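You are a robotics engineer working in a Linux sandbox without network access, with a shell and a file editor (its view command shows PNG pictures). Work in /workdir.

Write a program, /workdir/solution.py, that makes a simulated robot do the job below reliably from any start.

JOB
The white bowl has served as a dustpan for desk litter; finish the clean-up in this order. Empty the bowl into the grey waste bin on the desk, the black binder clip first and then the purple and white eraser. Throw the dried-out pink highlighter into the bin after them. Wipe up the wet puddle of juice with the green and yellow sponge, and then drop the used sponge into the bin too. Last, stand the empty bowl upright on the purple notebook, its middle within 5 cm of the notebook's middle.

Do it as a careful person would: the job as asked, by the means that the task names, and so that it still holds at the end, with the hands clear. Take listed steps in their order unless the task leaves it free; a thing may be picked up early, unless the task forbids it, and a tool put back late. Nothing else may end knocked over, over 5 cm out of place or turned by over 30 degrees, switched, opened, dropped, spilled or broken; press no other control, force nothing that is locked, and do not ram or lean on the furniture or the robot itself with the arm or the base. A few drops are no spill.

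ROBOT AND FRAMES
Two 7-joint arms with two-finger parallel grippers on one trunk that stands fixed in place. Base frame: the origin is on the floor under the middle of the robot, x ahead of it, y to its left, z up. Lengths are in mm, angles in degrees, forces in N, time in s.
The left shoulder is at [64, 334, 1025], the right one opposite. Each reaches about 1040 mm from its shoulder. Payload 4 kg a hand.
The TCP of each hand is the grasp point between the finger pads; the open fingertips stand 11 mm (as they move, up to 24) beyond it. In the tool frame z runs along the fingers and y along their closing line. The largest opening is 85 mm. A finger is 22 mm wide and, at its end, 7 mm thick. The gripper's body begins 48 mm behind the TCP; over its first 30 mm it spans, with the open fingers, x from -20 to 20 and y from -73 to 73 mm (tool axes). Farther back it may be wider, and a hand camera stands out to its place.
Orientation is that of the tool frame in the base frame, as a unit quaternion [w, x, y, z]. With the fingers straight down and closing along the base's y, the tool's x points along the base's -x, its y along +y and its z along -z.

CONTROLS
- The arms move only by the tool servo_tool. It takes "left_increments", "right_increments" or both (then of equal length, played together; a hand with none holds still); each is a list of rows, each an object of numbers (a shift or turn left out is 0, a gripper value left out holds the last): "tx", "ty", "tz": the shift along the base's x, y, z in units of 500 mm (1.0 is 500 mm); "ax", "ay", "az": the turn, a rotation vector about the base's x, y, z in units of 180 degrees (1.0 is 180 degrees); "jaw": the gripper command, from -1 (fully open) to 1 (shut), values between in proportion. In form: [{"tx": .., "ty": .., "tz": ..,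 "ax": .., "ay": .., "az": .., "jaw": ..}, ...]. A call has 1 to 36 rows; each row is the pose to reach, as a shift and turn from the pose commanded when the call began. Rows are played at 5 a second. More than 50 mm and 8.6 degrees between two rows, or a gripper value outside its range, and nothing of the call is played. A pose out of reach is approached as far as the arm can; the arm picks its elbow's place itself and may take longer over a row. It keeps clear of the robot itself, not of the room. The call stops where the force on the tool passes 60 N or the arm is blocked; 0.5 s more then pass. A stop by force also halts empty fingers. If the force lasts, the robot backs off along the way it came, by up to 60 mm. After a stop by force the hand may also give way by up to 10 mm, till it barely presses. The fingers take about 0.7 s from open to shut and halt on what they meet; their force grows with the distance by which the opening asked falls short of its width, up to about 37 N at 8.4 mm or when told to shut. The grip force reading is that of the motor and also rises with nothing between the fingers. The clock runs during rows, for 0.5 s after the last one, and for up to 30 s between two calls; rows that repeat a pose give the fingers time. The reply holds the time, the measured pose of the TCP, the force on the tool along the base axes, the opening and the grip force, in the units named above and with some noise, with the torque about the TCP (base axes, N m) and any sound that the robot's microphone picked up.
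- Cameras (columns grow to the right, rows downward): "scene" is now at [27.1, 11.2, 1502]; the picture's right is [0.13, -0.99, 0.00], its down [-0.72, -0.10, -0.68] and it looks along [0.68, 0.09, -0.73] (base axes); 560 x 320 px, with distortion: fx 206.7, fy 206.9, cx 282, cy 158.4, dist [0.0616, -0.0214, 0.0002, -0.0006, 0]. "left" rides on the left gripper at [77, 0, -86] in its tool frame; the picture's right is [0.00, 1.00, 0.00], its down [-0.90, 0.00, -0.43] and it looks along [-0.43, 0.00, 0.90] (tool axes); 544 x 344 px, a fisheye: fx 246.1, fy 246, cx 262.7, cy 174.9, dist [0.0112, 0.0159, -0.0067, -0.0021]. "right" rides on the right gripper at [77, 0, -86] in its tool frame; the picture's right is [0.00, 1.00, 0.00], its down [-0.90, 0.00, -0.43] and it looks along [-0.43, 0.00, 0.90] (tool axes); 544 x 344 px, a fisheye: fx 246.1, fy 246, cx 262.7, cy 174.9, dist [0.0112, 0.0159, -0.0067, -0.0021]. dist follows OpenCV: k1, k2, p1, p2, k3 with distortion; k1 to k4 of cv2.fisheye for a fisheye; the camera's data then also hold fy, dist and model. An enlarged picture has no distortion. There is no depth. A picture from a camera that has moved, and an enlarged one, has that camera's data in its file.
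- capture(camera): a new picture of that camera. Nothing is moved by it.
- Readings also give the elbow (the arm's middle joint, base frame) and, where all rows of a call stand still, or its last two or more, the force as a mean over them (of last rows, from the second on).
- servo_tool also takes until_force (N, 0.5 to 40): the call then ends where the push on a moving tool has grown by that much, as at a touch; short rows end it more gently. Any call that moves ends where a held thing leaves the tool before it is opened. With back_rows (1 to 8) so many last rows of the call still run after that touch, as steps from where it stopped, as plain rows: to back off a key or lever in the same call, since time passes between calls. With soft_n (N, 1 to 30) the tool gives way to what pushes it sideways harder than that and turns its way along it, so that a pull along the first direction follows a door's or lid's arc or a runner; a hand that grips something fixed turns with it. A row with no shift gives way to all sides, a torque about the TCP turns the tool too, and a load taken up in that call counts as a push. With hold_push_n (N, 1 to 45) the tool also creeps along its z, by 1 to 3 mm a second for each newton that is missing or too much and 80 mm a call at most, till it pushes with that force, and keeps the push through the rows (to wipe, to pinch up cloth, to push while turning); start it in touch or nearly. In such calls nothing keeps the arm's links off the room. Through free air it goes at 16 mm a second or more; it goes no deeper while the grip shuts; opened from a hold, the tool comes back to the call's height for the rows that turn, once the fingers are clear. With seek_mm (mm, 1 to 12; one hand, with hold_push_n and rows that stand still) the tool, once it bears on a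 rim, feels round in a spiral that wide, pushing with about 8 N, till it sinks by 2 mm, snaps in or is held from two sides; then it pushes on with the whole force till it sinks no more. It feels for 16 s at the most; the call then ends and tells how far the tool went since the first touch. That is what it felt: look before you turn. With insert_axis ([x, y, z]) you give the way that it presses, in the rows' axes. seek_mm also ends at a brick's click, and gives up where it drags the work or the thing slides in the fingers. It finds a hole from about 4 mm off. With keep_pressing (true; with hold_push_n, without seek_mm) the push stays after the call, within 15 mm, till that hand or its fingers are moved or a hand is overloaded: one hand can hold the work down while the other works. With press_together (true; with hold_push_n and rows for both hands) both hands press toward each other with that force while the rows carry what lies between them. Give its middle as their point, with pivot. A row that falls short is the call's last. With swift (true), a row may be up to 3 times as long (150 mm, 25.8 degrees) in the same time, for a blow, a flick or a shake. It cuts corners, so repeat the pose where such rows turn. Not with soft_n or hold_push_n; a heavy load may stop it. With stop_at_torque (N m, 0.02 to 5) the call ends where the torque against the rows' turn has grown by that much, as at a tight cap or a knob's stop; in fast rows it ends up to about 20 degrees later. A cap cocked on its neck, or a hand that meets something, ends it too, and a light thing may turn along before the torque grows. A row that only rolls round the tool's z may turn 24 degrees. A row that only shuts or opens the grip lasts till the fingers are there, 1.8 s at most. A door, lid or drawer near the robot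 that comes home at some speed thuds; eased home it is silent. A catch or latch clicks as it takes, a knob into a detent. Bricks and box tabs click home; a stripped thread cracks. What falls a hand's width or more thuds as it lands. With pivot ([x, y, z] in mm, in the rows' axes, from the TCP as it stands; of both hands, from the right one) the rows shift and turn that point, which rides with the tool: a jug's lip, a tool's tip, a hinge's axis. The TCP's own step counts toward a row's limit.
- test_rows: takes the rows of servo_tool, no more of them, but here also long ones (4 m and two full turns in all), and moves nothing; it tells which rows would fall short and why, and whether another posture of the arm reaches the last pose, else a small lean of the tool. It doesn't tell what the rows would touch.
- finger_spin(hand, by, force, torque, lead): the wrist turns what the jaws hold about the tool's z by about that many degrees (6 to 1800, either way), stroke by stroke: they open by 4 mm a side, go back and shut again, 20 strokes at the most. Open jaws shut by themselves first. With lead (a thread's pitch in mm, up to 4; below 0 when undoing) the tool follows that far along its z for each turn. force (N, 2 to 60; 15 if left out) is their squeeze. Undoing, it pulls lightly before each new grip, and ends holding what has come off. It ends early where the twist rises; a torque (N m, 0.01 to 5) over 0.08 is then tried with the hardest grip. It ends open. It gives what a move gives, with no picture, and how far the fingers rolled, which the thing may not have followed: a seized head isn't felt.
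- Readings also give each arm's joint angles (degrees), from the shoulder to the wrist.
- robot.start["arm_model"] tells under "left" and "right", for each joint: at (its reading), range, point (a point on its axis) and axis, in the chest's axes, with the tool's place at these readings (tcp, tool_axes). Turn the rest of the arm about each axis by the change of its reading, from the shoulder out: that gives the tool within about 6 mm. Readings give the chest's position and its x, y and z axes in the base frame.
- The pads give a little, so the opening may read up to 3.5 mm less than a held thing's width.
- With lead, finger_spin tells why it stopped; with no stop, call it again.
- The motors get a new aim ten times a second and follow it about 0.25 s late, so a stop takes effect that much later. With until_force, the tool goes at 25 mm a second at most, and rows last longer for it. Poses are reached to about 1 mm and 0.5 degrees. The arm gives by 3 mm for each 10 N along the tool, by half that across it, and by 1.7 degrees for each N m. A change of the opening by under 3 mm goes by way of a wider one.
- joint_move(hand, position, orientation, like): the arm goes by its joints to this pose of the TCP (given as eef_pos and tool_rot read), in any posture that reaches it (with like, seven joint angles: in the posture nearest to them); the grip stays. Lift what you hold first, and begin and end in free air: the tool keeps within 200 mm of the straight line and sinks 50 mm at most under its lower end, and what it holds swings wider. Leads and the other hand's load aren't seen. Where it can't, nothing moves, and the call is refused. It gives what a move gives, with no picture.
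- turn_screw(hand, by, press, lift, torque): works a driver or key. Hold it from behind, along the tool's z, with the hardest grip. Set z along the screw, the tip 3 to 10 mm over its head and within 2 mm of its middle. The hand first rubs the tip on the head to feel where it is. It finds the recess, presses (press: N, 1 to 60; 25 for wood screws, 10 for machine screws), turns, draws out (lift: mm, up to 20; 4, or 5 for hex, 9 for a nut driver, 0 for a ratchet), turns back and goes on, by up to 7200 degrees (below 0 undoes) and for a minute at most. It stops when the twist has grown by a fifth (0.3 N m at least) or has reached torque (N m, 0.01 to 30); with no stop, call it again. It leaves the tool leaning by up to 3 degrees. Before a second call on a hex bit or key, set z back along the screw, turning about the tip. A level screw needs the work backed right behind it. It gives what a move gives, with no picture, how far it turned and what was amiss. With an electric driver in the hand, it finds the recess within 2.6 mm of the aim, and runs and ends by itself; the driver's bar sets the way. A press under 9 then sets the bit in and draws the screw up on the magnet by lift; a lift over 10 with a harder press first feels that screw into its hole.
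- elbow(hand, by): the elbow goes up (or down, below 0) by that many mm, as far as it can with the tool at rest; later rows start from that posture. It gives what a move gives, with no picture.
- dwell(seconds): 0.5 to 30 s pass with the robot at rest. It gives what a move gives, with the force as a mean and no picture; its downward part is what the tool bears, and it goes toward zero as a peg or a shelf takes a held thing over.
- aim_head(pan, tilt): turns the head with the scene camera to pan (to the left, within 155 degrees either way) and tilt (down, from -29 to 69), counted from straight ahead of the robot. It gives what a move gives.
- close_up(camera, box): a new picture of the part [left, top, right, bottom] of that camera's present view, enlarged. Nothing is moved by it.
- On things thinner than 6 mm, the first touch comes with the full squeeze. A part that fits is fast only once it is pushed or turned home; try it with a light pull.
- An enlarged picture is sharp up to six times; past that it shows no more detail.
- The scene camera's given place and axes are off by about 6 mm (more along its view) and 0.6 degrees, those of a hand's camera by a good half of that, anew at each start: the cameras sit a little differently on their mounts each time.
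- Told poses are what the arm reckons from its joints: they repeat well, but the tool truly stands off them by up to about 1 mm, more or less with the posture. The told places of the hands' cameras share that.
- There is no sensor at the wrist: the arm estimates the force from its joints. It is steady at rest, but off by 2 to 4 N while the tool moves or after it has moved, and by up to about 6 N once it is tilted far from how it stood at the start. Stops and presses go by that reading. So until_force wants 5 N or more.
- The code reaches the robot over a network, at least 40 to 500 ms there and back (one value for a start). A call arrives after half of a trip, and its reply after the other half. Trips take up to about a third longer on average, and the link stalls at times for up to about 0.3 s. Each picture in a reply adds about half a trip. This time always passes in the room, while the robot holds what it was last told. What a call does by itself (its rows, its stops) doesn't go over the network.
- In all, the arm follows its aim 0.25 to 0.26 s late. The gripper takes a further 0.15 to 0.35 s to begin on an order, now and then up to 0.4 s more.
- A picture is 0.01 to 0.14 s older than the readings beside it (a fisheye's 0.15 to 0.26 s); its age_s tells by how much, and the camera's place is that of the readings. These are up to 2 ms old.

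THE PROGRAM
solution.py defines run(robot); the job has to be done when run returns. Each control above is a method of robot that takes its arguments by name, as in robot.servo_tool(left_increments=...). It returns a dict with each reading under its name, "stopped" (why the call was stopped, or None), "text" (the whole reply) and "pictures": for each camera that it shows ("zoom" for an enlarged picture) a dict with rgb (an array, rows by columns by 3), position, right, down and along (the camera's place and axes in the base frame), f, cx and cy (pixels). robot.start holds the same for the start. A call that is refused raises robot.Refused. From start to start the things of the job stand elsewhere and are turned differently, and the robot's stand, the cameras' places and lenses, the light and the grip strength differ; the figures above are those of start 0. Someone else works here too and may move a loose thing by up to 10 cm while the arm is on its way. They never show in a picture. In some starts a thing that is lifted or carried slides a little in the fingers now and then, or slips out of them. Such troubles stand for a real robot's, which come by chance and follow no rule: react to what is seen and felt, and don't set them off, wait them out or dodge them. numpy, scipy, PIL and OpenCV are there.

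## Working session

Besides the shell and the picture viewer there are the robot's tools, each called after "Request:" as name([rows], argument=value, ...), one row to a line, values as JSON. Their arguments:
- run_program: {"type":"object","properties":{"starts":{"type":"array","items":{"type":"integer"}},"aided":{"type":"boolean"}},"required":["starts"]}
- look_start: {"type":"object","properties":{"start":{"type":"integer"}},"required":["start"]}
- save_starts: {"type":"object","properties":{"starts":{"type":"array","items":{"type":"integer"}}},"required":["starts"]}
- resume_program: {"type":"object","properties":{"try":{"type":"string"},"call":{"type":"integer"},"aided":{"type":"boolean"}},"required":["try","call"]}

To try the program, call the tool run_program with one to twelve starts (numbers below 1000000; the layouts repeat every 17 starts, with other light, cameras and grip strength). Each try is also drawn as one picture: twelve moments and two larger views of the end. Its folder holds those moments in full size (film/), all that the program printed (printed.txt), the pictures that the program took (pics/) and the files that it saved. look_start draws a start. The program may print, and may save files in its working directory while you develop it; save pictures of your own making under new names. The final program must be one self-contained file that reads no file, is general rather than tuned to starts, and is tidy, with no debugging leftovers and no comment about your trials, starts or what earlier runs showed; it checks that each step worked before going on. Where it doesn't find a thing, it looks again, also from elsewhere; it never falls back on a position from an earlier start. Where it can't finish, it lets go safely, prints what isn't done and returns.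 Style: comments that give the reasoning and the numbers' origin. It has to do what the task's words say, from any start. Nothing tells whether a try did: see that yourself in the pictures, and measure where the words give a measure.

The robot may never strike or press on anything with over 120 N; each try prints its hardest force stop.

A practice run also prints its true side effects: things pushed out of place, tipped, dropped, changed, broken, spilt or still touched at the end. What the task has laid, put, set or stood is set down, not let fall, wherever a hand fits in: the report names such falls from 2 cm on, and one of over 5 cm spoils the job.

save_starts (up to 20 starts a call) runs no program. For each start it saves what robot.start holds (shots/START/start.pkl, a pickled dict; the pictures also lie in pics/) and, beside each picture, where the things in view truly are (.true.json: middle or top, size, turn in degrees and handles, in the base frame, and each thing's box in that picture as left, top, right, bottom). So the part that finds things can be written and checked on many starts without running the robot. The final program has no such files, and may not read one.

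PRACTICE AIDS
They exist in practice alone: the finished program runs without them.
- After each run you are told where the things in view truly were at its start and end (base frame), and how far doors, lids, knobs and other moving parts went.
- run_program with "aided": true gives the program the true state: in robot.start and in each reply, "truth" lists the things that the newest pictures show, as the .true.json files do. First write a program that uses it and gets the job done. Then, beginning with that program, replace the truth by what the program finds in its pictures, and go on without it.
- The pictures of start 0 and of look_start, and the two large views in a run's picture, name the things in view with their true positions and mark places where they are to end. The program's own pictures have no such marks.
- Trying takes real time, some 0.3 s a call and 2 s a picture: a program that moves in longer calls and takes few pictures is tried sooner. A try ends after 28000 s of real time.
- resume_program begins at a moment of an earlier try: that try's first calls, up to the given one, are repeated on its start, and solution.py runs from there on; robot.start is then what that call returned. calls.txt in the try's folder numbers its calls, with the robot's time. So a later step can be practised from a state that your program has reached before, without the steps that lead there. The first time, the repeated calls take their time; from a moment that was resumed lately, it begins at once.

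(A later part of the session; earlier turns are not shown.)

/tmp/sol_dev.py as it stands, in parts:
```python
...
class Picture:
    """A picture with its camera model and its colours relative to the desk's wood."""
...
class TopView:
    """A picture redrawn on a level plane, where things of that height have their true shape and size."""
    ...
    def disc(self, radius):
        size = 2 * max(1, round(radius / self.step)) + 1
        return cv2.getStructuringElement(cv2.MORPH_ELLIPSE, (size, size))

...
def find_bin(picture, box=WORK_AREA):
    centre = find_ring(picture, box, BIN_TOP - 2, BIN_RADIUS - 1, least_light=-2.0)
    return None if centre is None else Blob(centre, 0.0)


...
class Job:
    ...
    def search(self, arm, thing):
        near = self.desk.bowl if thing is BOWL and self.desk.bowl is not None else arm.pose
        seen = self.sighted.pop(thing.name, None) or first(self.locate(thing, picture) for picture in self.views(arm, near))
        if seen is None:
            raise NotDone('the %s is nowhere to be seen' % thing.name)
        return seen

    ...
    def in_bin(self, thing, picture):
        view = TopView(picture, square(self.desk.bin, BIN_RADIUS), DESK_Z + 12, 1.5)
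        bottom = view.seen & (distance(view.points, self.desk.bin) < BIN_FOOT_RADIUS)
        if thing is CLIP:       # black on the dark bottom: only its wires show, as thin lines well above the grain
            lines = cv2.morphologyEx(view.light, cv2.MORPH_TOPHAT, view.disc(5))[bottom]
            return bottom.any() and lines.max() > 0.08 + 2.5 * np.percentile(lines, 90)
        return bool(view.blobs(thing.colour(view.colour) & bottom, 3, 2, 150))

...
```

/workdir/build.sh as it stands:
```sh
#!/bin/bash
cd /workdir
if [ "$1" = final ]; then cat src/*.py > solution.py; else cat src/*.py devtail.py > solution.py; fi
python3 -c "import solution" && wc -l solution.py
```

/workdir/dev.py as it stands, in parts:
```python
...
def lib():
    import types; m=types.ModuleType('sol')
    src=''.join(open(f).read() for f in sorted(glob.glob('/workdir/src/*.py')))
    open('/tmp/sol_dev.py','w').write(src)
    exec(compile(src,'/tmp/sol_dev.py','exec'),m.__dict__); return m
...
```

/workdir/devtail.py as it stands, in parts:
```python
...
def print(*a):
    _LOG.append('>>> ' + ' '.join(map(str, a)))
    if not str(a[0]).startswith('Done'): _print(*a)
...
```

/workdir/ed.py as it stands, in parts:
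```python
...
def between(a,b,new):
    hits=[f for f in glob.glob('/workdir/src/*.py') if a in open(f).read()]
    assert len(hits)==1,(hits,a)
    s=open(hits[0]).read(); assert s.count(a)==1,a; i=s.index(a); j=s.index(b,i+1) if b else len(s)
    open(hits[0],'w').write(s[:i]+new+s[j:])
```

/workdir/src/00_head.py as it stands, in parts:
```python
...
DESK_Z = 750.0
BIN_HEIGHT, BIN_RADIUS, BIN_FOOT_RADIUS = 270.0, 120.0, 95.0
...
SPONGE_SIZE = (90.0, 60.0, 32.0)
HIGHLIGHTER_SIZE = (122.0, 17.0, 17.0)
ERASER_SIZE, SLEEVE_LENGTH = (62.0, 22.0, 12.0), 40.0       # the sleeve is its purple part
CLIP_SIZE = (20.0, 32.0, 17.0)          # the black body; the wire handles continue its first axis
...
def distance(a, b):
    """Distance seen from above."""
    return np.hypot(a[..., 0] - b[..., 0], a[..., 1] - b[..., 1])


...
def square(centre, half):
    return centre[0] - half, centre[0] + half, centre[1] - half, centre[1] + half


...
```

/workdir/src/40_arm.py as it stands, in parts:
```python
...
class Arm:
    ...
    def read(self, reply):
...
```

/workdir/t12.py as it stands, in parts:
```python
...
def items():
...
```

```bash
cd /workdir && sed -n 250,285p src/50_job.py; cat lg.py pm.py dev.py ed.py; python3 lg.py runs/016_start254 | tail -75 | cut -c1-330
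```

```text
        """Lift clip and eraser 30 mm, turn them inside the bowl, then lean by 44 degrees towards the handles or across them.

        The eraser slides at about 35 degrees, and the lift lets the 40 mm long handles dip. The turn brings the lean
        to a side that is within reach and away from the bin.
        """
        handles = held.angle + 180 * (direction(held.angle) @ (eraser.centre - held.centre[:2]) < 0)
        pivot = np.r_[(held.centre[:2] + eraser.centre) / 2, DESK_Z]
        choices, paths = list(itertools.product(range(-180, 181, 20), SIDES, (0, 12))), []
        for turn, side, rise in choices:
            turning = [carried(held.grasp, pivot, pivot + 30 * UP, turn * part) for part in (0, 1 / 3, 2 / 3, 1)]
            leaning = np.r_[0, 0, rise, 0, 44 * direction(handles + turn + side)]
            paths.append(turning + [turning[-1] + leaning * part for part in (0.25, 0.5, 0.75, 1)])
        cost = self.right.strain(np.reshape(paths, (-1, 6)), held.width).reshape(len(paths), -1).max(axis=1)
        homeward = np.array(paths)[:, -1, 4:] @ direction(heading(self.right.shoulder - pivot))     # this winds the wrist up
        cost += np.abs(choices) @ (0.015, 0.015, 0.05) + 0.1 * np.maximum(homeward, 0)
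        _LOG.append('      shed %s %.1f' % (choices[cost.argmin()], cost.min()))
        return paths[cost.argmin()] if np.isfinite(cost.min()) else None

    def shed(self, eraser):
        """Tip the eraser off the clip's wire handles, on which it would ride along to the bin."""
        arm = self.right
        path = self.plan_shedding(arm.held, eraser)
        if path:
            # Then upright again and up to the hover, set back so that the clip does not hide the bowl's bottom.
            hover = backed(path[3], HOVER - 30) - np.r_[orientation(path[3]).apply([15, 0, 0]), 0, 0, 0]
            arm.move([*path, path[-1], path[-1], path[-1] + (0, 0, 25, 0, 0, 0), hover], step=15)
            self.check_grip(arm)
            # On the handles it would be half as far from the camera, and so look far too large to be found.
            self.sighted[ERASER.name] = self.locate(ERASER, self.update(arm.picture(), 0), square(eraser.centre, 120))
        if not self.sighted.get(ERASER.name):
            self.put_back(arm)
            raise Mishap('the eraser was not seen to stay behind')

    def put_back(self, arm):
        """Set the held thing down where it was taken from, and draw back."""
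        grasp, thing = arm.held.grasp, arm.held.thing
# compact log: python3 lg.py rundir from_pattern to_pattern
import sys,re
L=open(sys.argv[1]+'/log.txt').read().split('\n'); a=sys.argv[2] if len(sys.argv)>2 else ''; b=sys.argv[3] if len(sys.argv)>3 else '~~~'
on=False
for l in L:
    if not on and a in l: on=True
    if on:
        if 'update:' in l and '-u' not in sys.argv or 'scene<' in l or ('route:' in l and '-r' not in sys.argv): continue
        l=l.replace('servo<move<','').replace('<pick_up','').replace('right picture<','').replace('right hand out of reach, approached as far as the arm can: row 1','')
        if '-q' not in sys.argv: l=re.sub(r' q\[[^]]*\]','',l)
        print(l.strip()[:230])
        if b in l: break
# python3 pm.py rundir cols scale idx...   montage of the program's pictures
import sys,pickle,cv2,numpy as np
P=pickle.load(open(sys.argv[1]+'/pics.pkl','rb')); cols=int(sys.argv[2]); sc=float(sys.argv[3])
idx=[int(a) for a in sys.argv[4:]] or range(len(P)); ims=[]
for i in idx:
    n,c,who,p,_=P[i]; im=cv2.resize(p['rgb'][:,:,::-1],(int(544*sc),int(344*sc)),interpolation=cv2.INTER_AREA if sc<1 else cv2.INTER_CUBIC).copy()
    cv2.putText(im,f"#{i} {who.split('<')[1] if '<' in who else who}",(3,14),0,.45,(0,255,255)); ims.append(im)
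while len(ims)%cols: ims.append(ims[0]*0)
cv2.imwrite('/workdir/view/a.png',np.vstack([np.hstack(ims[i:i+cols]) for i in range(0,len(ims),cols)]))
import glob,pickle,json,numpy as np,cv2
def lib():
    import types; m=types.ModuleType('sol')
    src=''.join(open(f).read() for f in sorted(glob.glob('/workdir/src/*.py')))
    open('/tmp/sol_dev.py','w').write(src)
    exec(compile(src,'/tmp/sol_dev.py','exec'),m.__dict__); return m
def starts():
    from tools_truth import truth
    for d in sorted(glob.glob('shots/*'),key=lambda s:int(s.split('/')[1])):
        s=int(d.split('/')[1]); yield s,pickle.load(open(d+'/start.pkl','rb')),truth(s)
def collected():
    for f in sorted(glob.glob('runs/007_*/data.pkl')):
        yield f.split('/')[1][9:],[e for e in pickle.load(open(f,'rb')) if e[0]!='log']
import glob
def sub(old,new,count=1):
    hits=[f for f in glob.glob('/workdir/src/*.py')+['/workdir/devtail.py'] if old in open(f).read()]
    assert len(hits)==1,(hits,old[:80])
    s=open(hits[0]).read(); assert count==0 or s.count(old)==count,(s.count(old),old[:80])
    open(hits[0],'w').write(s.replace(old,new))
def between(a,b,new):
    hits=[f for f in glob.glob('/workdir/src/*.py') if a in open(f).read()]
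    assert len(hits)==1,(hits,a)
    s=open(hits[0]).read(); assert s.count(a)==1,a; i=s.index(a); j=s.index(b,i+1) if b else len(s)
    open(hits[0],'w').write(s[:i]+new+s[j:])
65 t135 r grip<throw_away n3  pos[550 146 1081] w85.1 f0 F[0.1 0.0 1.0] e[280 -120 1316] heard: thud
66 t137 r go<look_at<look_into_bin<landed_in_bin n7  pos[498 127 1158] w85.1 f0 F[-0.1 1.0 -0.2] e[230 -129 1353]
67 pic#26 look_at<look_into_bin<landed_in_bin<throw_away
in_bin: highlighter True
>>> Done: throw the highlighter into the bin
best_grasp: [557 -550 781 -146 0.0 0.0] gaps [19.0 223 433 -8.9]
68 t142 r go<approach n19  pos[557 -550 880] w82.3 f0 F[-0.6 0.0 1.4] e[322 -411 1344]
70 pic#28 approach
locate: sponge [557 -555] a34 94x64
best_grasp: [557 -555 781 -146 0.0 0.0] gaps [19.0 225 435 28]
71 t149 r pick_up n13 {'until_force': 8.0} pos[558 -555 781] w82.3 f0 F[-1.2 0.4 0.0] e[362 -429 1301]
72 t151 r grip n3  pos[558 -555 784] w45.1 f7 F[-1.2 0.7 3.0] e[360 -429 1303]
73 pic#29 holding<check_grip
74 t154 r pick_up n6  pos[557 -554 879] w44.8 f5 F[-0.1 0.2 0.8] e[322 -415 1343]
75 pic#30 holding<check_grip
76 t156 r go<look_at<check_puddle n8  pos[583 -348 986] w44.8 f5 F[-0.6 1.9 0.6] e[257 -323 1396]
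77 pic#31 look_at<check_puddle<wipe
check_puddle: wet 5254
plan_lanes: [659 -353 781 -146 0.0 0.0] [614 -285 781 -146 0.0 0.0] [620 -282 781 -146 0.0 0.0] [665 -349 781 -146 0.0 0.0]
79 t161 r go<wipe n13  pos[659 -353 825] w44.8 f5 F[-1.2 1.0 0.9] e[387 -315 1289]
80 t164 r wipe n13 {'until_force': 5} pos[660 -354 786] w45.1 f7 F[-1.5 1.3 2.9] e[401 -316 1271] stopped in row 11 (right hand): the force on the tool changed by as much as was asked; the commanded pose now lies on the row's line
81 t166 r wipe n9 {'hold_push_n': 5} pos[614 -285 783] w45.6 f7 F[0.3 -2.2 4.3] e[375 -275 1298]
82 t168 r wipe n3 {'hold_push_n': 5} pos[618 -282 782] w45.6 f6 F[-2.0 -2.5 4.8] e[379 -273 1293]
83 t170 r wipe n9 {'hold_push_n': 5} pos[665 -345 782] w45.6 f7 F[-0.7 3.5 4.5] e[404 -316 1266]
84 t173 r wipe n9 {'hold_push_n': 5} pos[622 -286 783] w45.6 f6 F[1.0 -1.7 5.6] e[379 -275 1293]
85 t174 r wipe n3 {'hold_push_n': 5} pos[615 -284 783] w45.6 f7 F[1.7 -1.1 4.1] e[376 -277 1297]
86 t177 r wipe n9 {'hold_push_n': 5} pos[658 -349 781] w45.6 f7 F[-3.4 3.7 5.8] e[403 -320 1269]
87 t179 r wipe n6  pos[658 -353 859] w44.8 f6 F[-0.8 1.5 0.1] e[376 -321 1303]
88 pic#33 holding<check_grip<wipe
89 t181 r go<look_at<check_puddle n6  pos[584 -349 986] w44.8 f6 F[-1.3 1.4 0.2] e[257 -333 1396]
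90 pic#34 look_at<check_puddle<wipe
check_puddle: wet 119
plan_lanes: [610 -345 781 -176 0.0 0.0] [609 -330 781 -176 0.0 0.0]
92 t186 r go<wipe n14  pos[611 -344 826] w44.8 f5 F[0.0 0.6 0.5] e[358 -303 1320]
93 t189 r wipe n13 {'until_force': 5} pos[610 -345 786] w45.1 f6 F[-0.1 1.7 3.5] e[376 -300 1301] stopped in row 11 (right hand): the force on the tool changed by as much as was asked; the commanded pose now lies on the row's line
94 t191 r wipe n4 {'hold_push_n': 5} pos[609 -330 785] w45.1 f6 F[-0.7 -2.1 2.6] e[376 -291 1300]
95 t192 r wipe n4 {'hold_push_n': 5} pos[610 -341 783] w45.6 f7 F[-0.8 3.1 4.0] e[378 -301 1299]
96 t194 r wipe n6  pos[610 -344 862] w44.8 f6 F[-1.3 -0.6 0.5] e[345 -303 1333]
97 pic#36 holding<check_grip<wipe
98 t198 r go<look_at<check_puddle n15  pos[611 -404 984] w44.8 f5 F[-0.2 0.7 1.4] e[305 -410 1357]
99 pic#37 look_at<check_puddle<wipe
check_puddle: wet 0
>>> Done: wipe up the juice
101 t203 r go<look_at<look_into_bin<throw_away n14  pos[518 65 1162] w44.8 f6 F[-0.3 0.1 1.5] e[262 -206 1372]
102 pic#39 look_at<look_into_bin<throw_away
103 t206 r go<throw_away n7  pos[539 147 1080] w44.8 f5 F[-1.4 2.4 -0.5] e[283 -134 1323]
104 pic#40 holding<check_grip<throw_away
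105 t208 r grip<throw_away n3  pos[539 147 1080] w84.8 f0 F[-1.0 2.6 -0.3] e[283 -134 1323]
106 t211 r go<look_at<look_into_bin<landed_in_bin n11  pos[518 107 1158] w84.8 f0 F[0.3 0.5 0.3] e[271 -169 1351]
107 pic#41 look_at<look_into_bin<landed_in_bin<throw_away
in_bin: sponge False
108 t214 r go<look_at<look_into_bin<landed_in_bin n7  pos[499 126 1158] w84.8 f0 F[1.2 0.9 0.1] e[244 -136 1350]
109 pic#42 look_at<look_into_bin<landed_in_bin<throw_away
in_bin: sponge False
>>> Trying again: the sponge is not to be seen in the bin
110 t216 r go<look_at<views n5  pos[458 104 1078] w84.8 f0 F[0.0 1.8 0.8] e[200 -180 1392]
111 pic#43 look_at<views<first<search
locate: sponge None
locate: sponge None
113 t221 r go<look_at<views n16  pos[521 -241 1078] w84.8 f0 F[-0.7 0.4 1.0] e[248 -362 1400]
114 pic#45 look_at<views<first<search
locate: sponge None
115 t226 r go<look_at<views n16  pos[639 -141 1078] w84.8 f0 F[-0.9 0.3 0.9] e[271 -268 1384]
116 pic#46 look_at<views<first<search
locate: sponge None
117 t230 r go<look_at<views n16  pos[479 -479 1078] w84.8 f0 F[-0.4 0.8 -0.4] e[144 -323 1437]
118 pic#47 look_at<views<first<search
locate: sponge None
119 t235 r go<look_at<views n16  pos[639 -442 1078] w84.8 f0 F[0.0 1.8 0.5] e[274 -383 1383]
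120 pic#48 look_at<views<first<search
locate: sponge None
>>> Giving up: the sponge is nowhere to be seen. Not done: drop the sponge into the bin; stand the bowl on the notebook.
121 t238 r go<clear_hands n11  pos[300 -619 1150] w84.8 f0 F[-0.2 0.6 -0.1] e[107 -373 1441]
122 t240 l go<clear_hands n3  pos[380 400 1170] w85.1 f0 F[-0.3 0.5 0.2] e[75 334 1445]
```

```bash
cd /workdir && python3 pm.py runs/016_start254 2 1.5 39 40 41 42
```

```text
(no output)
```

View /workdir/view/a.png

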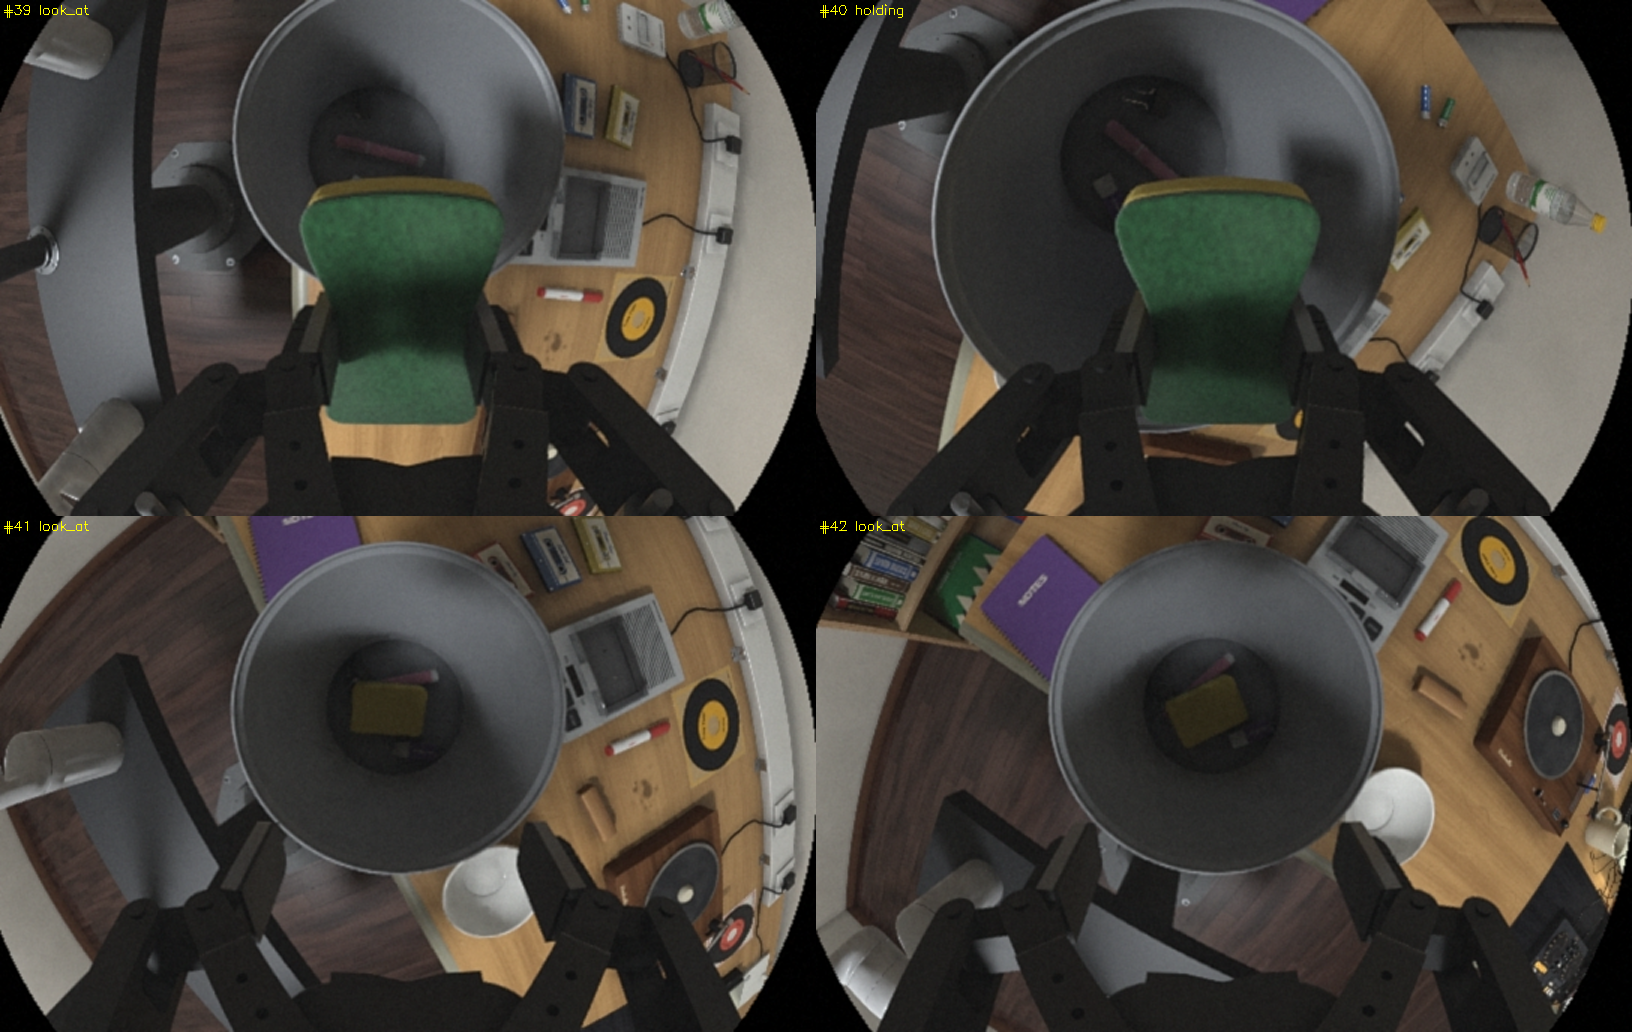

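```bash
cd /workdir && cat > t21.py <<'E'
import glob,pickle,re,numpy as np,cv2
from dev import lib
m=lib()
rows=[]
for f in sorted(glob.glob('runs/01[2-9]_*/pics.pkl')):
    P=pickle.load(open(f,'rb')); L=open(f.replace('pics.pkl','log.txt')).read().split('\n')
    done=0; state={}
    for l in L:
        if l.startswith('>>> Done'): done+=1
        g=re.search(r'pic#(\d+) right .*look_into_bin<(\w+)',l)
        if g: state[int(g[1])]=(done,g[2])
    for i,(d,who) in state.items():
        pic=m.Picture(P[i][3]); b=m.find_bin(pic)
        if not b: continue
        view=m.TopView(pic,m.square(b.centre,120),m.DESK_Z+12,1.5)
        bottom=view.seen&(m.distance(view.points,b.centre)<95)
        c=cv2.GaussianBlur(view.colour,(0,0),2)
        ring=view.seen&(m.distance(view.points,b.centre)>100)&(m.distance(view.points,b.centre)<120)
        ref=np.median(c[ring],axis=0); r=(c-ref)[bottom]
        n=lambda a,area: np.sort(a)[-int(area/2.25)]
        rows.append((d,who,f.split('/')[1],i,ref.round(2),'yel %.2f'%n(r[:,1],1000),'grn %.2f'%n(-r[:,0],1000),'purple %.2f'%n(-r[:,1],150),'pink %.2f'%n(r[:,0],300)))
for r in sorted(rows,key=lambda r:r[:2]):
    if r[1]!='throw_away': print(*r)
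E
python3 t21.py | cut -c1-120 | awk '{print}' > /tmp/o.txt; wc -l /tmp/o.txt; python3 - <<'E'
import re,collections,numpy as np
D=collections.defaultdict(list)
for l in open('/tmp/o.txt'):
    d=int(l.split()[0]); D[d].append([float(x) for x in re.findall(r'(?:yel|grn|purple|pink) (-?[\d.]+)',l)])
for d,v in D.items():
    v=np.array(v); print(d,len(v),'min',v.min(0),'med',np.median(v,0),'max',v.max(0))
E
grep '^5' /tmp/o.txt
```

```text
109 /tmp/o.txt
0 22 min [0.02 0.   0.01 0.02] med [0.04 0.01 0.02 0.03] max [0.05 0.02 0.04 0.07]
1 22 min [0.02 0.   0.01 0.02] med [0.04 0.01 0.02 0.04] max [0.06 0.02 0.03 0.06]
2 22 min [0.02 0.   0.15 0.09] med [0.04  0.01  0.195 0.12 ] max [0.06 0.02 0.3  0.15]
3 21 min [0.02 0.01 0.06 0.12] med [0.04 0.01 0.2  0.29] max [0.06 0.02 0.28 0.33]
5 22 min [0.12 0.01 0.03 0.09] med [0.445 0.03  0.14  0.28 ] max [0.57 0.32 0.3  0.35]
5 landed_in_bin 014_start221 48 [-0.25 -0.41 -1.09] yel 0.45 grn 0.01 purple 0.30 pink 0.32
5 landed_in_bin 014_start223 38 [-0.25 -0.39 -0.94] yel 0.56 grn 0.01 purple 0.11 pink 0.30
5 landed_in_bin 014_start226 35 [-0.26 -0.41 -1.04] yel 0.45 grn 0.04 purple 0.15 pink 0.30
5 landed_in_bin 014_start227 41 [-0.26 -0.41 -1.08] yel 0.22 grn 0.32 purple 0.16 pink 0.09
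5 landed_in_bin 014_start229 38 [-0.27 -0.42 -1.04] yel 0.13 grn 0.14 purple 0.08 pink 0.29
5 landed_in_bin 014_start231 38 [-0.23 -0.36 -0.93] yel 0.55 grn 0.10 purple 0.14 pink 0.24
5 landed_in_bin 015_start228 37 [-0.26 -0.4  -1.06] yel 0.23 grn 0.29 purple 0.06 pink 0.24
5 landed_in_bin 015_start233 39 [-0.24 -0.39 -0.79] yel 0.44 grn 0.02 purple 0.19 pink 0.35
5 landed_in_bin 015_start235 35 [-0.24 -0.39 -1.03] yel 0.41 grn 0.02 purple 0.18 pink 0.27
5 landed_in_bin 015_start242 38 [-0.22 -0.3  -0.83] yel 0.53 grn 0.01 purple 0.19 pink 0.29
5 landed_in_bin 015_start247 40 [-0.23 -0.34 -0.89] yel 0.57 grn 0.02 purple 0.19 pink 0.30
5 landed_in_bin 015_start249 38 [-0.25 -0.39 -1.06] yel 0.57 grn 0.02 purple 0.08 pink 0.25
5 landed_in_bin 015_start250 35 [-0.25 -0.38 -0.89] yel 0.46 grn 0.02 purple 0.14 pink 0.30
5 landed_in_bin 016_start239 35 [-0.26 -0.4  -1.11] yel 0.22 grn 0.26 purple 0.03 pink 0.26
5 landed_in_bin 016_start251 38 [-0.26 -0.4  -1.01] yel 0.19 grn 0.24 purple 0.12 pink 0.33
5 landed_in_bin 016_start252 38 [-0.25 -0.4  -1.09] yel 0.44 grn 0.03 purple 0.10 pink 0.31
5 landed_in_bin 016_start253 35 [-0.26 -0.41 -1.19] yel 0.12 grn 0.14 purple 0.14 pink 0.13
5 landed_in_bin 016_start254 41 [-0.23 -0.34 -0.84] yel 0.45 grn 0.03 purple 0.15 pink 0.23
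5 landed_in_bin 016_start254 42 [-0.24 -0.36 -0.98] yel 0.44 grn 0.03 purple 0.14 pink 0.23
5 landed_in_bin 016_start256 38 [-0.24 -0.38 -1.08] yel 0.56 grn 0.03 purple 0.20 pink 0.26
5 landed_in_bin 016_start257 42 [-0.25 -0.39 -0.93] yel 0.46 grn 0.01 purple 0.21 pink 0.31
5 landed_in_bin 016_start258 39 [-0.25 -0.37 -0.85] yel 0.18 grn 0.17 purple 0.10 pink 0.27
```

```bash
cd /workdir && cat > t21.py <<'E'
import glob,pickle,re,numpy as np,cv2,collections
from dev import lib
m=lib()
D=collections.defaultdict(list)
for f in sorted(glob.glob('runs/01[2-9]_*/pics.pkl')):
    P=pickle.load(open(f,'rb')); L=open(f.replace('pics.pkl','log.txt')).read().split('\n')
    done=0; state={}
    for l in L:
        if l.startswith('>>> Done'): done+=1
        g=re.search(r'pic#(\d+) right .*look_into_bin<(\w+)',l)
        if g: state[int(g[1])]=(done,g[2])
    for i,(d,who) in state.items():
        if who=='throw_away': continue
        pic=m.Picture(P[i][3]); b=m.find_bin(pic)
        if not b: continue
        view=m.TopView(pic,m.square(b.centre,120),m.DESK_Z+12,1.5)
        out=m.distance(view.points,b.centre)
        bottom=view.seen&(out<95)
        c=cv2.GaussianBlur(view.colour,(0,0),2)
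        ref=np.median(c[view.seen&(out>100)],axis=0); r=(c-ref)[bottom][:,:2]
        n=lambda a,area: np.sort(a)[-int(area/2.25)]
        lines = cv2.morphologyEx(view.light, cv2.MORPH_TOPHAT, view.disc(5))[bottom]
        D[d].append((n(r@(0,-1),150),n(r@(1,.6),150),n(r@(-.7,.7),150),lines.max()-2.5*np.percentile(lines,90)))
        if d==3 and D[d][-1][1]<0.2: print(f,i,D[d][-1])
for d,v in sorted(D.items()):
    v=np.array(v).round(2); print(d,len(v),'min',v.min(0),'med',np.median(v,0),'max',v.max(0))
print(np.sort(np.array(D[1])[:,3]).round(2))
E
python3 t21.py; grep -c thud runs/01[4-6]*/log.txt | tr '\n' ' '
```

```text
runs/016_start253/pics.pkl 23 (np.float64(0.15378203988075256), np.float64(0.155726557970047), np.float64(0.03355970084667206), np.float32(0.13300586))
0 22 min [0.01 0.02 0.02 0.  ] med [0.02 0.05 0.03 0.01] max [0.04 0.08 0.05 0.02]
1 22 min [0.01 0.02 0.02 0.02] med [0.02  0.055 0.03  0.095] max [0.03 0.08 0.06 0.39]
2 22 min [0.15 0.05 0.02 0.04] med [0.195 0.07  0.03  0.18 ] max [0.3  0.09 0.06 0.36]
3 21 min [0.07 0.16 0.02 0.03] med [0.2  0.27 0.04 0.14] max [0.28 0.3  0.07 0.35]
5 22 min [0.03 0.13 0.18 0.04] med [0.145 0.405 0.32  0.16 ] max [0.3  0.47 0.45 0.34]
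[0.02 0.02 0.04 0.05 0.05 0.05 0.06 0.06 0.07 0.07 0.09 0.1  0.1  0.22
 0.23 0.23 0.23 0.25 0.28 0.31 0.33 0.39]
runs/014_start221/log.txt:4 runs/014_start223/log.txt:4 runs/014_start226/log.txt:4 runs/014_start227/log.txt:4 runs/014_start228/log.txt:5 runs/014_start229/log.txt:4 runs/014_start231/log.txt:4 runs/014_start233/log.txt:2 runs/015_start228/log.txt:4 runs/015_start233/log.txt:4 runs/015_start235/log.txt:4 runs/015_start239/log.txt:0 runs/015_start242/log.txt:4 runs/015_start247/log.txt:4 runs/015_start249/log.txt:4 runs/015_start250/log.txt:4 runs/016_start239/log.txt:4 runs/016_start251/log.txt:4 runs/016_start252/log.txt:4 runs/016_start253/log.txt:4 runs/016_start254/log.txt:3 runs/016_start256/log.txt:4 runs/016_start257/log.txt:4 runs/016_start258/log.txt:4 
```

```bash
cd /workdir && for s in 254 256 257; do echo == $s; python3 lg.py runs/016_start$s 'Done: find' 'Done: put the eraser' | cut -c1-210 | head -48; done
```

```text
== 254
>>> Done: find the bin and the bowl
best_grasp: [556 -126 789 -85 -7.0 0.0] gaps [2.5 inf 59 57]
18 t38 r go<approach n17  pos[544 -126 889] w40.9 f0 F[-0.5 0.3 0.5] e[265 -220 1375]
20 pic#9 approach
locate: binder clip [559 -127] a95
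best_grasp: [557 -129 788 -85 -6.1 -3.5] gaps [2.2 inf 73 61]
21 t44 r pick_up n14 {'until_force': 8.0} pos[556 -129 788] w40.9 f0 F[-0.6 0.7 1.5] e[326 -215 1330]
22 t46 r grip n3  pos[556 -129 788] w32.5 f23 F[-1.2 0.8 1.2] e[326 -215 1330]
locate: eraser [568 -153] a6 39x27
shed (0, 30, 0) 0.4
23 t51 r shed n20  pos[554 -138 865] w32.5 f23 F[0.0 -1.0 1.2] e[344 -323 1335]
24 t53 r shed n5  pos[551 -147 886] w0.0 f14 F[0.1 0.9 1.3] e[279 -254 1376]
>>> Trying again: the binder clip is not in the hand
25 t55 r go<look_at<views n7  pos[548 -195 1078] w85.1 f0 F[-0.6 1.5 0.5] e[237 -316 1406]
26 pic#10 look_at<views<first<search
locate: binder clip [555 -118] a105
best_grasp: [552 -120 794 -75 -6.1 -3.5] gaps [2.7 inf 65 57]
27 t58 r go<approach n7  pos[542 -125 893] w41.7 f0 F[0.4 1.3 -0.1] e[273 -248 1378]
29 pic#12 approach
locate: binder clip [555 -116] a104
best_grasp: [553 -119 794 -76 -3.5 -6.1] gaps [1.7 inf 70 57]
30 t65 r pick_up n14 {'until_force': 8.0} pos[553 -119 794] w41.7 f0 F[0.0 1.6 1.7] e[336 -242 1330]
31 t67 r grip n3  pos[553 -119 794] w33.3 f22 F[-0.2 1.4 1.9] e[336 -242 1330]
locate: eraser [566 -141] a14 38x24
shed (20, 0, 0) 0.3
32 t72 r shed n20  pos[554 -132 870] w33.3 f23 F[-0.6 0.3 1.9] e[366 -362 1312]
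33 t74 r shed n5  pos[557 -143 892] w33.3 f23 F[-1.0 0.3 1.5] e[308 -295 1363]
34 pic#13 shed
locate: eraser [566 -141] a14 38x24
36 t78 r go<look_at<look_into_bin<throw_away n12  pos[518 65 1161] w33.3 f23 F[-1.0 0.6 1.7] e[256 -200 1374]
37 pic#15 look_at<look_into_bin<throw_away
38 t80 r go<throw_away n5  pos[538 143 1080] w33.3 f23 F[1.0 0.9 0.4] e[285 -146 1329]
39 t83 r grip<throw_away n3  pos[538 143 1080] w85.1 f0 F[0.4 1.2 0.3] e[285 -146 1329] heard: thud
40 t85 r go<look_at<look_into_bin<landed_in_bin n6  pos[517 108 1158] w85.1 f0 F[-0.3 1.2 0.8] e[266 -160 1350]
41 pic#16 look_at<look_into_bin<landed_in_bin<throw_away
in_bin: binder clip True
>>> Done: put the binder clip into the bin
best_grasp: [558 -143 785 -166 0.0 0.0] gaps [3.1 inf 100 51]
42 t89 r go<approach n13  pos[558 -143 885] w38.4 f0 F[-0.7 1.2 1.5] e[296 -214 1353]
44 pic#18 approach
locate: eraser [568 -143] a13 37x23
best_grasp: [560 -145 785 -167 0.0 0.0] gaps [2.0 inf 102 52]
45 t96 r pick_up n13 {'until_force': 8.0} pos[559 -145 785] w38.4 f0 F[-1.3 -0.2 0.4] e[338 -199 1312]
46 t98 r grip n3  pos[559 -145 786] w22.1 f23 F[-1.2 -0.3 0.7] e[338 -199 1313]
47 t100 r pick_up n6  pos[560 -145 886] w22.1 f22 F[-1.1 -0.1 0.1] e[298 -215 1352]
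49 t104 r go<look_at<look_into_bin<throw_away n15  pos[459 116 1158] w22.1 f23 F[-0.8 1.3 0.4] e[190 -152 1383]
50 pic#20 look_at<look_into_bin<throw_away
51 t106 r go<throw_away n5  pos[519 148 1079] w22.1 f23 F[-0.4 1.2 0.2] e[237 -113 1339]
== 256
>>> Done: find the bin and the bowl
best_grasp: [497 -346 788 -84 -3.5 -6.1] gaps [2.5 inf 204 133]
18 t32 r go<approach n13  pos[490 -357 886] w41.1 f0 F[-1.7 -0.8 -0.7] e[233 -451 1389]
20 pic#9 approach
locate: binder clip [498 -344] a94
best_grasp: [497 -347 788 -86 -3.5 -6.1] gaps [2.2 inf 205 133]
21 t38 r pick_up n13 {'until_force': 8.0} pos[497 -347 788] w41.1 f0 F[-0.9 -0.9 -0.8] e[303 -454 1345]
22 t40 r grip n3  pos[497 -347 788] w32.3 f43 F[-0.4 -0.6 0.3] e[302 -454 1346]
locate: eraser [508 -371] a4 40x27
shed (0, 30, 0) 0.5
23 t42 r shed n20  pos[498 -348 818] w0.0 f25 F[-2.2 -2.9 -2.5] e[292 -505 1329] stopped in row 9 (right hand): the held thing left the tool; the commanded pose is now the measured one
>>> Trying again: the binder clip is not in the hand
24 t44 r recover n7  pos[502 -372 915] w41.1 f0 F[-2.6 -0.6 0.0] e[245 -496 1364]
25 t46 r go<look_at<views n6  pos[499 -418 1078] w85.3 f0 F[-2.0 -0.9 0.4] e[185 -474 1400]
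26 pic#10 look_at<views<first<search
locate: binder clip [497 -343] a270
best_grasp: [496 -346 789 -90 -3.5 -6.1] gaps [2.6 inf 204 131]
27 t49 r go<approach n7  pos[490 -356 889] w40.8 f0 F[-0.7 -1.3 -0.3] e[232 -450 1390]
29 pic#12 approach
locate: binder clip [496 -344] a270
best_grasp: [496 -347 788 -90 -0.0 -7.0] gaps [2.2 inf 207 122]
30 t55 r pick_up n14 {'until_force': 8.0} pos[496 -347 788] w40.8 f0 F[-1.3 -0.6 0.0] e[310 -463 1336]
31 t56 r grip n3  pos[496 -347 788] w32.3 f43 F[-1.1 -1.1 0.1] e[310 -463 1336]
locate: eraser [509 -371] a180 40x28
shed (0, 0, 0) 0.0
32 t61 r shed n20  pos[497 -359 864] w32.3 f43 F[-2.3 -1.8 0.3] e[246 -576 1311]
33 t63 r shed n5  pos[496 -370 885] w32.3 f43 F[-1.4 -1.0 -0.7] e[247 -475 1373]
34 pic#13 shed
locate: eraser [506 -363] a3 39x25
36 t66 r go<look_at<look_into_bin<throw_away n13  pos[524 -11.2 1165] w32.3 f43 F[0.5 -1.8 0.2] e[309 -247 1354]
37 pic#15 look_at<look_into_bin<throw_away
38 t68 r go<throw_away n5  pos[523 52 1080] w32.3 f43 F[0.2 -0.8 -1.5] e[326 -182 1315]
39 t70 r grip<throw_away n3  pos[523 52 1080] w85.3 f0 F[0.0 -0.5 -2.0] e[326 -181 1315] heard: thud
40 t72 r go<look_at<look_into_bin<landed_in_bin n5  pos[523 3.6 1158] w85.3 f0 F[-1.4 -0.4 1.1] e[304 -278 1364]
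41 pic#16 look_at<look_into_bin<landed_in_bin<throw_away
in_bin: binder clip False
>>> Done: put the binder clip into the bin
best_grasp: [498 -363 785 -177 0.0 0.0] gaps [2.0 inf 220 110]
42 t76 r go<approach n15  pos[498 -363 885] w38.4 f0 F[-0.4 -0.6 0.3] e[256 -392 1392]
44 pic#18 approach
locate: eraser [506 -364] a3 38x23
best_grasp: [498 -365 787 -177 0.0 0.0] gaps [2.3 inf 221 112]
45 t82 r pick_up n13 {'until_force': 8.0} pos[498 -364 787] w38.4 f0 F[-0.8 -0.7 0.5] e[317 -394 1352]
46 t84 r grip n3  pos[498 -364 787] w22.1 f43 F[-0.5 -0.2 0.7] e[317 -394 1352]
47 t85 r pick_up n6  pos[498 -365 887] w22.1 f43 F[0.4 -0.9 -0.4] e[254 -394 1393]
49 t90 r go<look_at<look_into_bin<throw_away n17  pos[456 51 1165] w22.1 f42 F[-0.7 -0.2 1.0] e[251 -197 1375]
50 pic#20 look_at<look_into_bin<throw_away
51 t91 r go<throw_away n5  pos[512 52 1080] w22.1 f43 F[-0.5 0.8 -0.4] e[310 -180 1328]
== 257
>>> Done: find the bin and the bowl
best_grasp: [476 -245 789 -180 -6.1 3.5] gaps [2.7 inf 90 64]
17 t31 r go<approach n15  pos[465 -240 889] w41.2 f0 F[0.2 -0.4 -1.0] e[208 -260 1412]
19 pic#9 approach
locate: binder clip [477 -246] a177
best_grasp: [475 -244 788 -183 -6.1 3.5] gaps [1.8 inf 90 63]
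20 t37 r pick_up n14 {'until_force': 8.0} pos[475 -244 788] w41.2 f0 F[0.1 -0.3 0.1] e[286 -237 1367]
21 t38 r grip n3  pos[475 -244 788] w32.4 f23 F[0.2 -0.5 0.2] e[286 -237 1367]
locate: eraser [450 -251] a87 39x27
shed (120, 30, 0) 2.2
22 t40 r shed n20  pos[471 -241 817] w0.0 f13 F[-0.5 -0.3 -0.8] e[267 -278 1388] stopped in row 8 (right hand): the held thing left the tool; the commanded pose is now the measured one
>>> Trying again: the binder clip is not in the hand
23 t42 r recover n7  pos[459 -239 916] w41.5 f0 F[0.4 0.4 -0.1] e[188 -298 1425]
24 t44 r go<look_at<views n6  pos[421 -266 1078] w85.2 f0 F[1.1 -1.0 -1.6] e[51 -337 1445]
25 pic#10 look_at<views<first<search
locate: binder clip [480 -238] a180
best_grasp: [478 -239 789 -180 -6.1 -3.5] gaps [2.5 inf 119 64]
26 t47 r go<approach n7  pos[468 -245 888] w41.5 f0 F[1.3 -0.7 -0.2] e[214 -301 1416]
28 pic#12 approach
locate: binder clip [479 -236] a184
best_grasp: [476 -238 789 -176 -6.1 -3.5] gaps [2.9 inf 118 66]
29 t53 r pick_up n12 {'until_force': 8.0} pos[477 -239 789] w41.5 f0 F[0.4 1.3 0.4] e[294 -290 1372]
30 t55 r grip n3  pos[477 -239 790] w32.4 f23 F[0.9 0.6 0.8] e[294 -290 1372]
locate: eraser [453 -250] a94 38x27
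shed (100, 0, 0) 1.5
31 t59 r shed n20  pos[458 -233 819] w32.4 f24 F[-0.9 1.0 -1.2] e[318 -471 1326]
32 t63 r shed n17  pos[467 -255 887] w32.4 f23 F[1.1 0.2 -1.3] e[270 -408 1381]
33 pic#13 shed
locate: eraser [473 -239] a12 39x24
35 t67 r go<look_at<look_into_bin<throw_away n12  pos[535 -17.5 1165] w32.4 f22 F[0.7 0.2 0.5] e[315 -239 1347]
36 pic#15 look_at<look_into_bin<throw_away
37 t69 r go<throw_away n5  pos[525 50 1080] w32.4 f22 F[0.7 -0.4 -0.7] e[323 -183 1319]
38 t71 r grip<throw_away n3  pos[525 50 1080] w85.2 f0 F[0.8 -0.5 -1.0] e[323 -183 1319] heard: thud
39 t72 r go<look_at<look_into_bin<landed_in_bin n5  pos[525 1.8 1159] w85.2 f0 F[-0.1 -0.2 -0.7] e[301 -271 1365]
40 pic#16 look_at<look_into_bin<landed_in_bin<throw_away
in_bin: binder clip False
>>> Done: put the binder clip into the bin
best_grasp: [465 -241 785 -168 0.0 0.0] gaps [2.8 inf 103 53]
41 t77 r go<approach n18  pos[465 -241 885] w37.6 f0 F[1.5 0.9 -0.3] e[247 -327 1402]
43 pic#18 approach
locate: eraser [474 -240] a13 38x23
best_grasp: [466 -242 785 -167 0.0 0.0] gaps [2.0 inf 104 53]
44 t83 r pick_up n13 {'until_force': 8.0} pos[466 -242 786] w37.6 f0 F[1.8 0.1 0.9] e[312 -312 1361]
45 t85 r grip n3  pos[466 -242 786] w22.1 f23 F[1.4 0.0 1.4] e[312 -312 1361]
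46 t86 r pick_up n6  pos[466 -242 886] w22.1 f23 F[1.7 -0.2 -2.0] e[245 -326 1403]
48 t90 r go<look_at<look_into_bin<throw_away n15  pos[460 42 1165] w22.1 f23 F[1.0 -1.2 -1.6] e[237 -194 1382]
49 pic#20 look_at<look_into_bin<throw_away
50 t92 r go<throw_away n5  pos[515 47 1080] w22.1 f23 F[1.0 -0.2 0.3] e[304 -177 1332]
```

```bash
cd /workdir && grep -n "\.colour(" src/*.py; cat > /tmp/x.py <<'E'
from ed import *
between("# All litter is gripped across its second size.","# What a hand holds:",'''# All litter is gripped across its second size. tint: how its (red, yellow) differ from grey, and from the litter that is
# in the bin before it; opening: on the way down; squeeze: what the fingers are then told (the sponge gets about 6 N);
# slides: places along it that may be gripped; tips: heights of the fingertips over what it lies on, the best first
# (the sponge's stay high, so that they don't scrape the desk in wiping).
Thing = namedtuple('Thing', 'name size find tint opening squeeze slides tips')
CLIP = Thing('binder clip', CLIP_SIZE, find_clip, None, 41, 0, (0,), np.arange(3, 14, 1.5))
ERASER = Thing('eraser', ERASER_SIZE, find_eraser, (0, -1), 38, 0, (-8, 0, 8), np.arange(2.5, 17, 1.5))
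HIGHLIGHTER = Thing('highlighter', HIGHLIGHTER_SIZE, find_highlighter, (1, 0.6), 32, 0, range(-48, 49, 12), (3, 4.5, 6, 7.5))
SPONGE = Thing('sponge', SPONGE_SIZE, find_sponge, (-0.7, 0.7), 82, 43, (-22, 0, 22), (12, 15))
BOWL = Thing('bowl', None, None, None, 36, 0, None, None)
''')
between("    def in_bin(self","    def landed_in_bin",'''    def in_bin(self, thing, picture):
        view = TopView(picture, square(self.desk.bin, BIN_RADIUS), DESK_Z + 12, 1.5)
        inner = distance(view.points, self.desk.bin) < BIN_FOOT_RADIUS
        bottom, wall = view.seen & inner, view.seen & ~inner
        if not (bottom.any() and wall.any()):
            return False
        if thing is CLIP:       # black on the dark bottom: only its wires show, as thin lines well above the grain
            lines = cv2.morphologyEx(view.light, cv2.MORPH_TOPHAT, view.disc(5))[bottom]
            return lines.max() > 0.05 + 2.5 * np.percentile(lines, 90)
        # Colours fade in there, so they are held against the bin's own grey: 0.15 or more with the thing, under 0.1 without.
        colour = cv2.GaussianBlur(view.colour[..., :2], (0, 0), 2)
        tinted = (colour[bottom] - np.median(colour[wall], axis=0)) @ thing.tint > 0.12
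        return tinted.sum() * view.step**2 > 150

''')
E
PYTHONPATH=. python3 /tmp/x.py && ./build.sh
```

```text
src/50_job.py:300:        return bool(view.blobs(thing.colour(view.colour) & bottom, 3, 2, 150))
1288 solution.py
```

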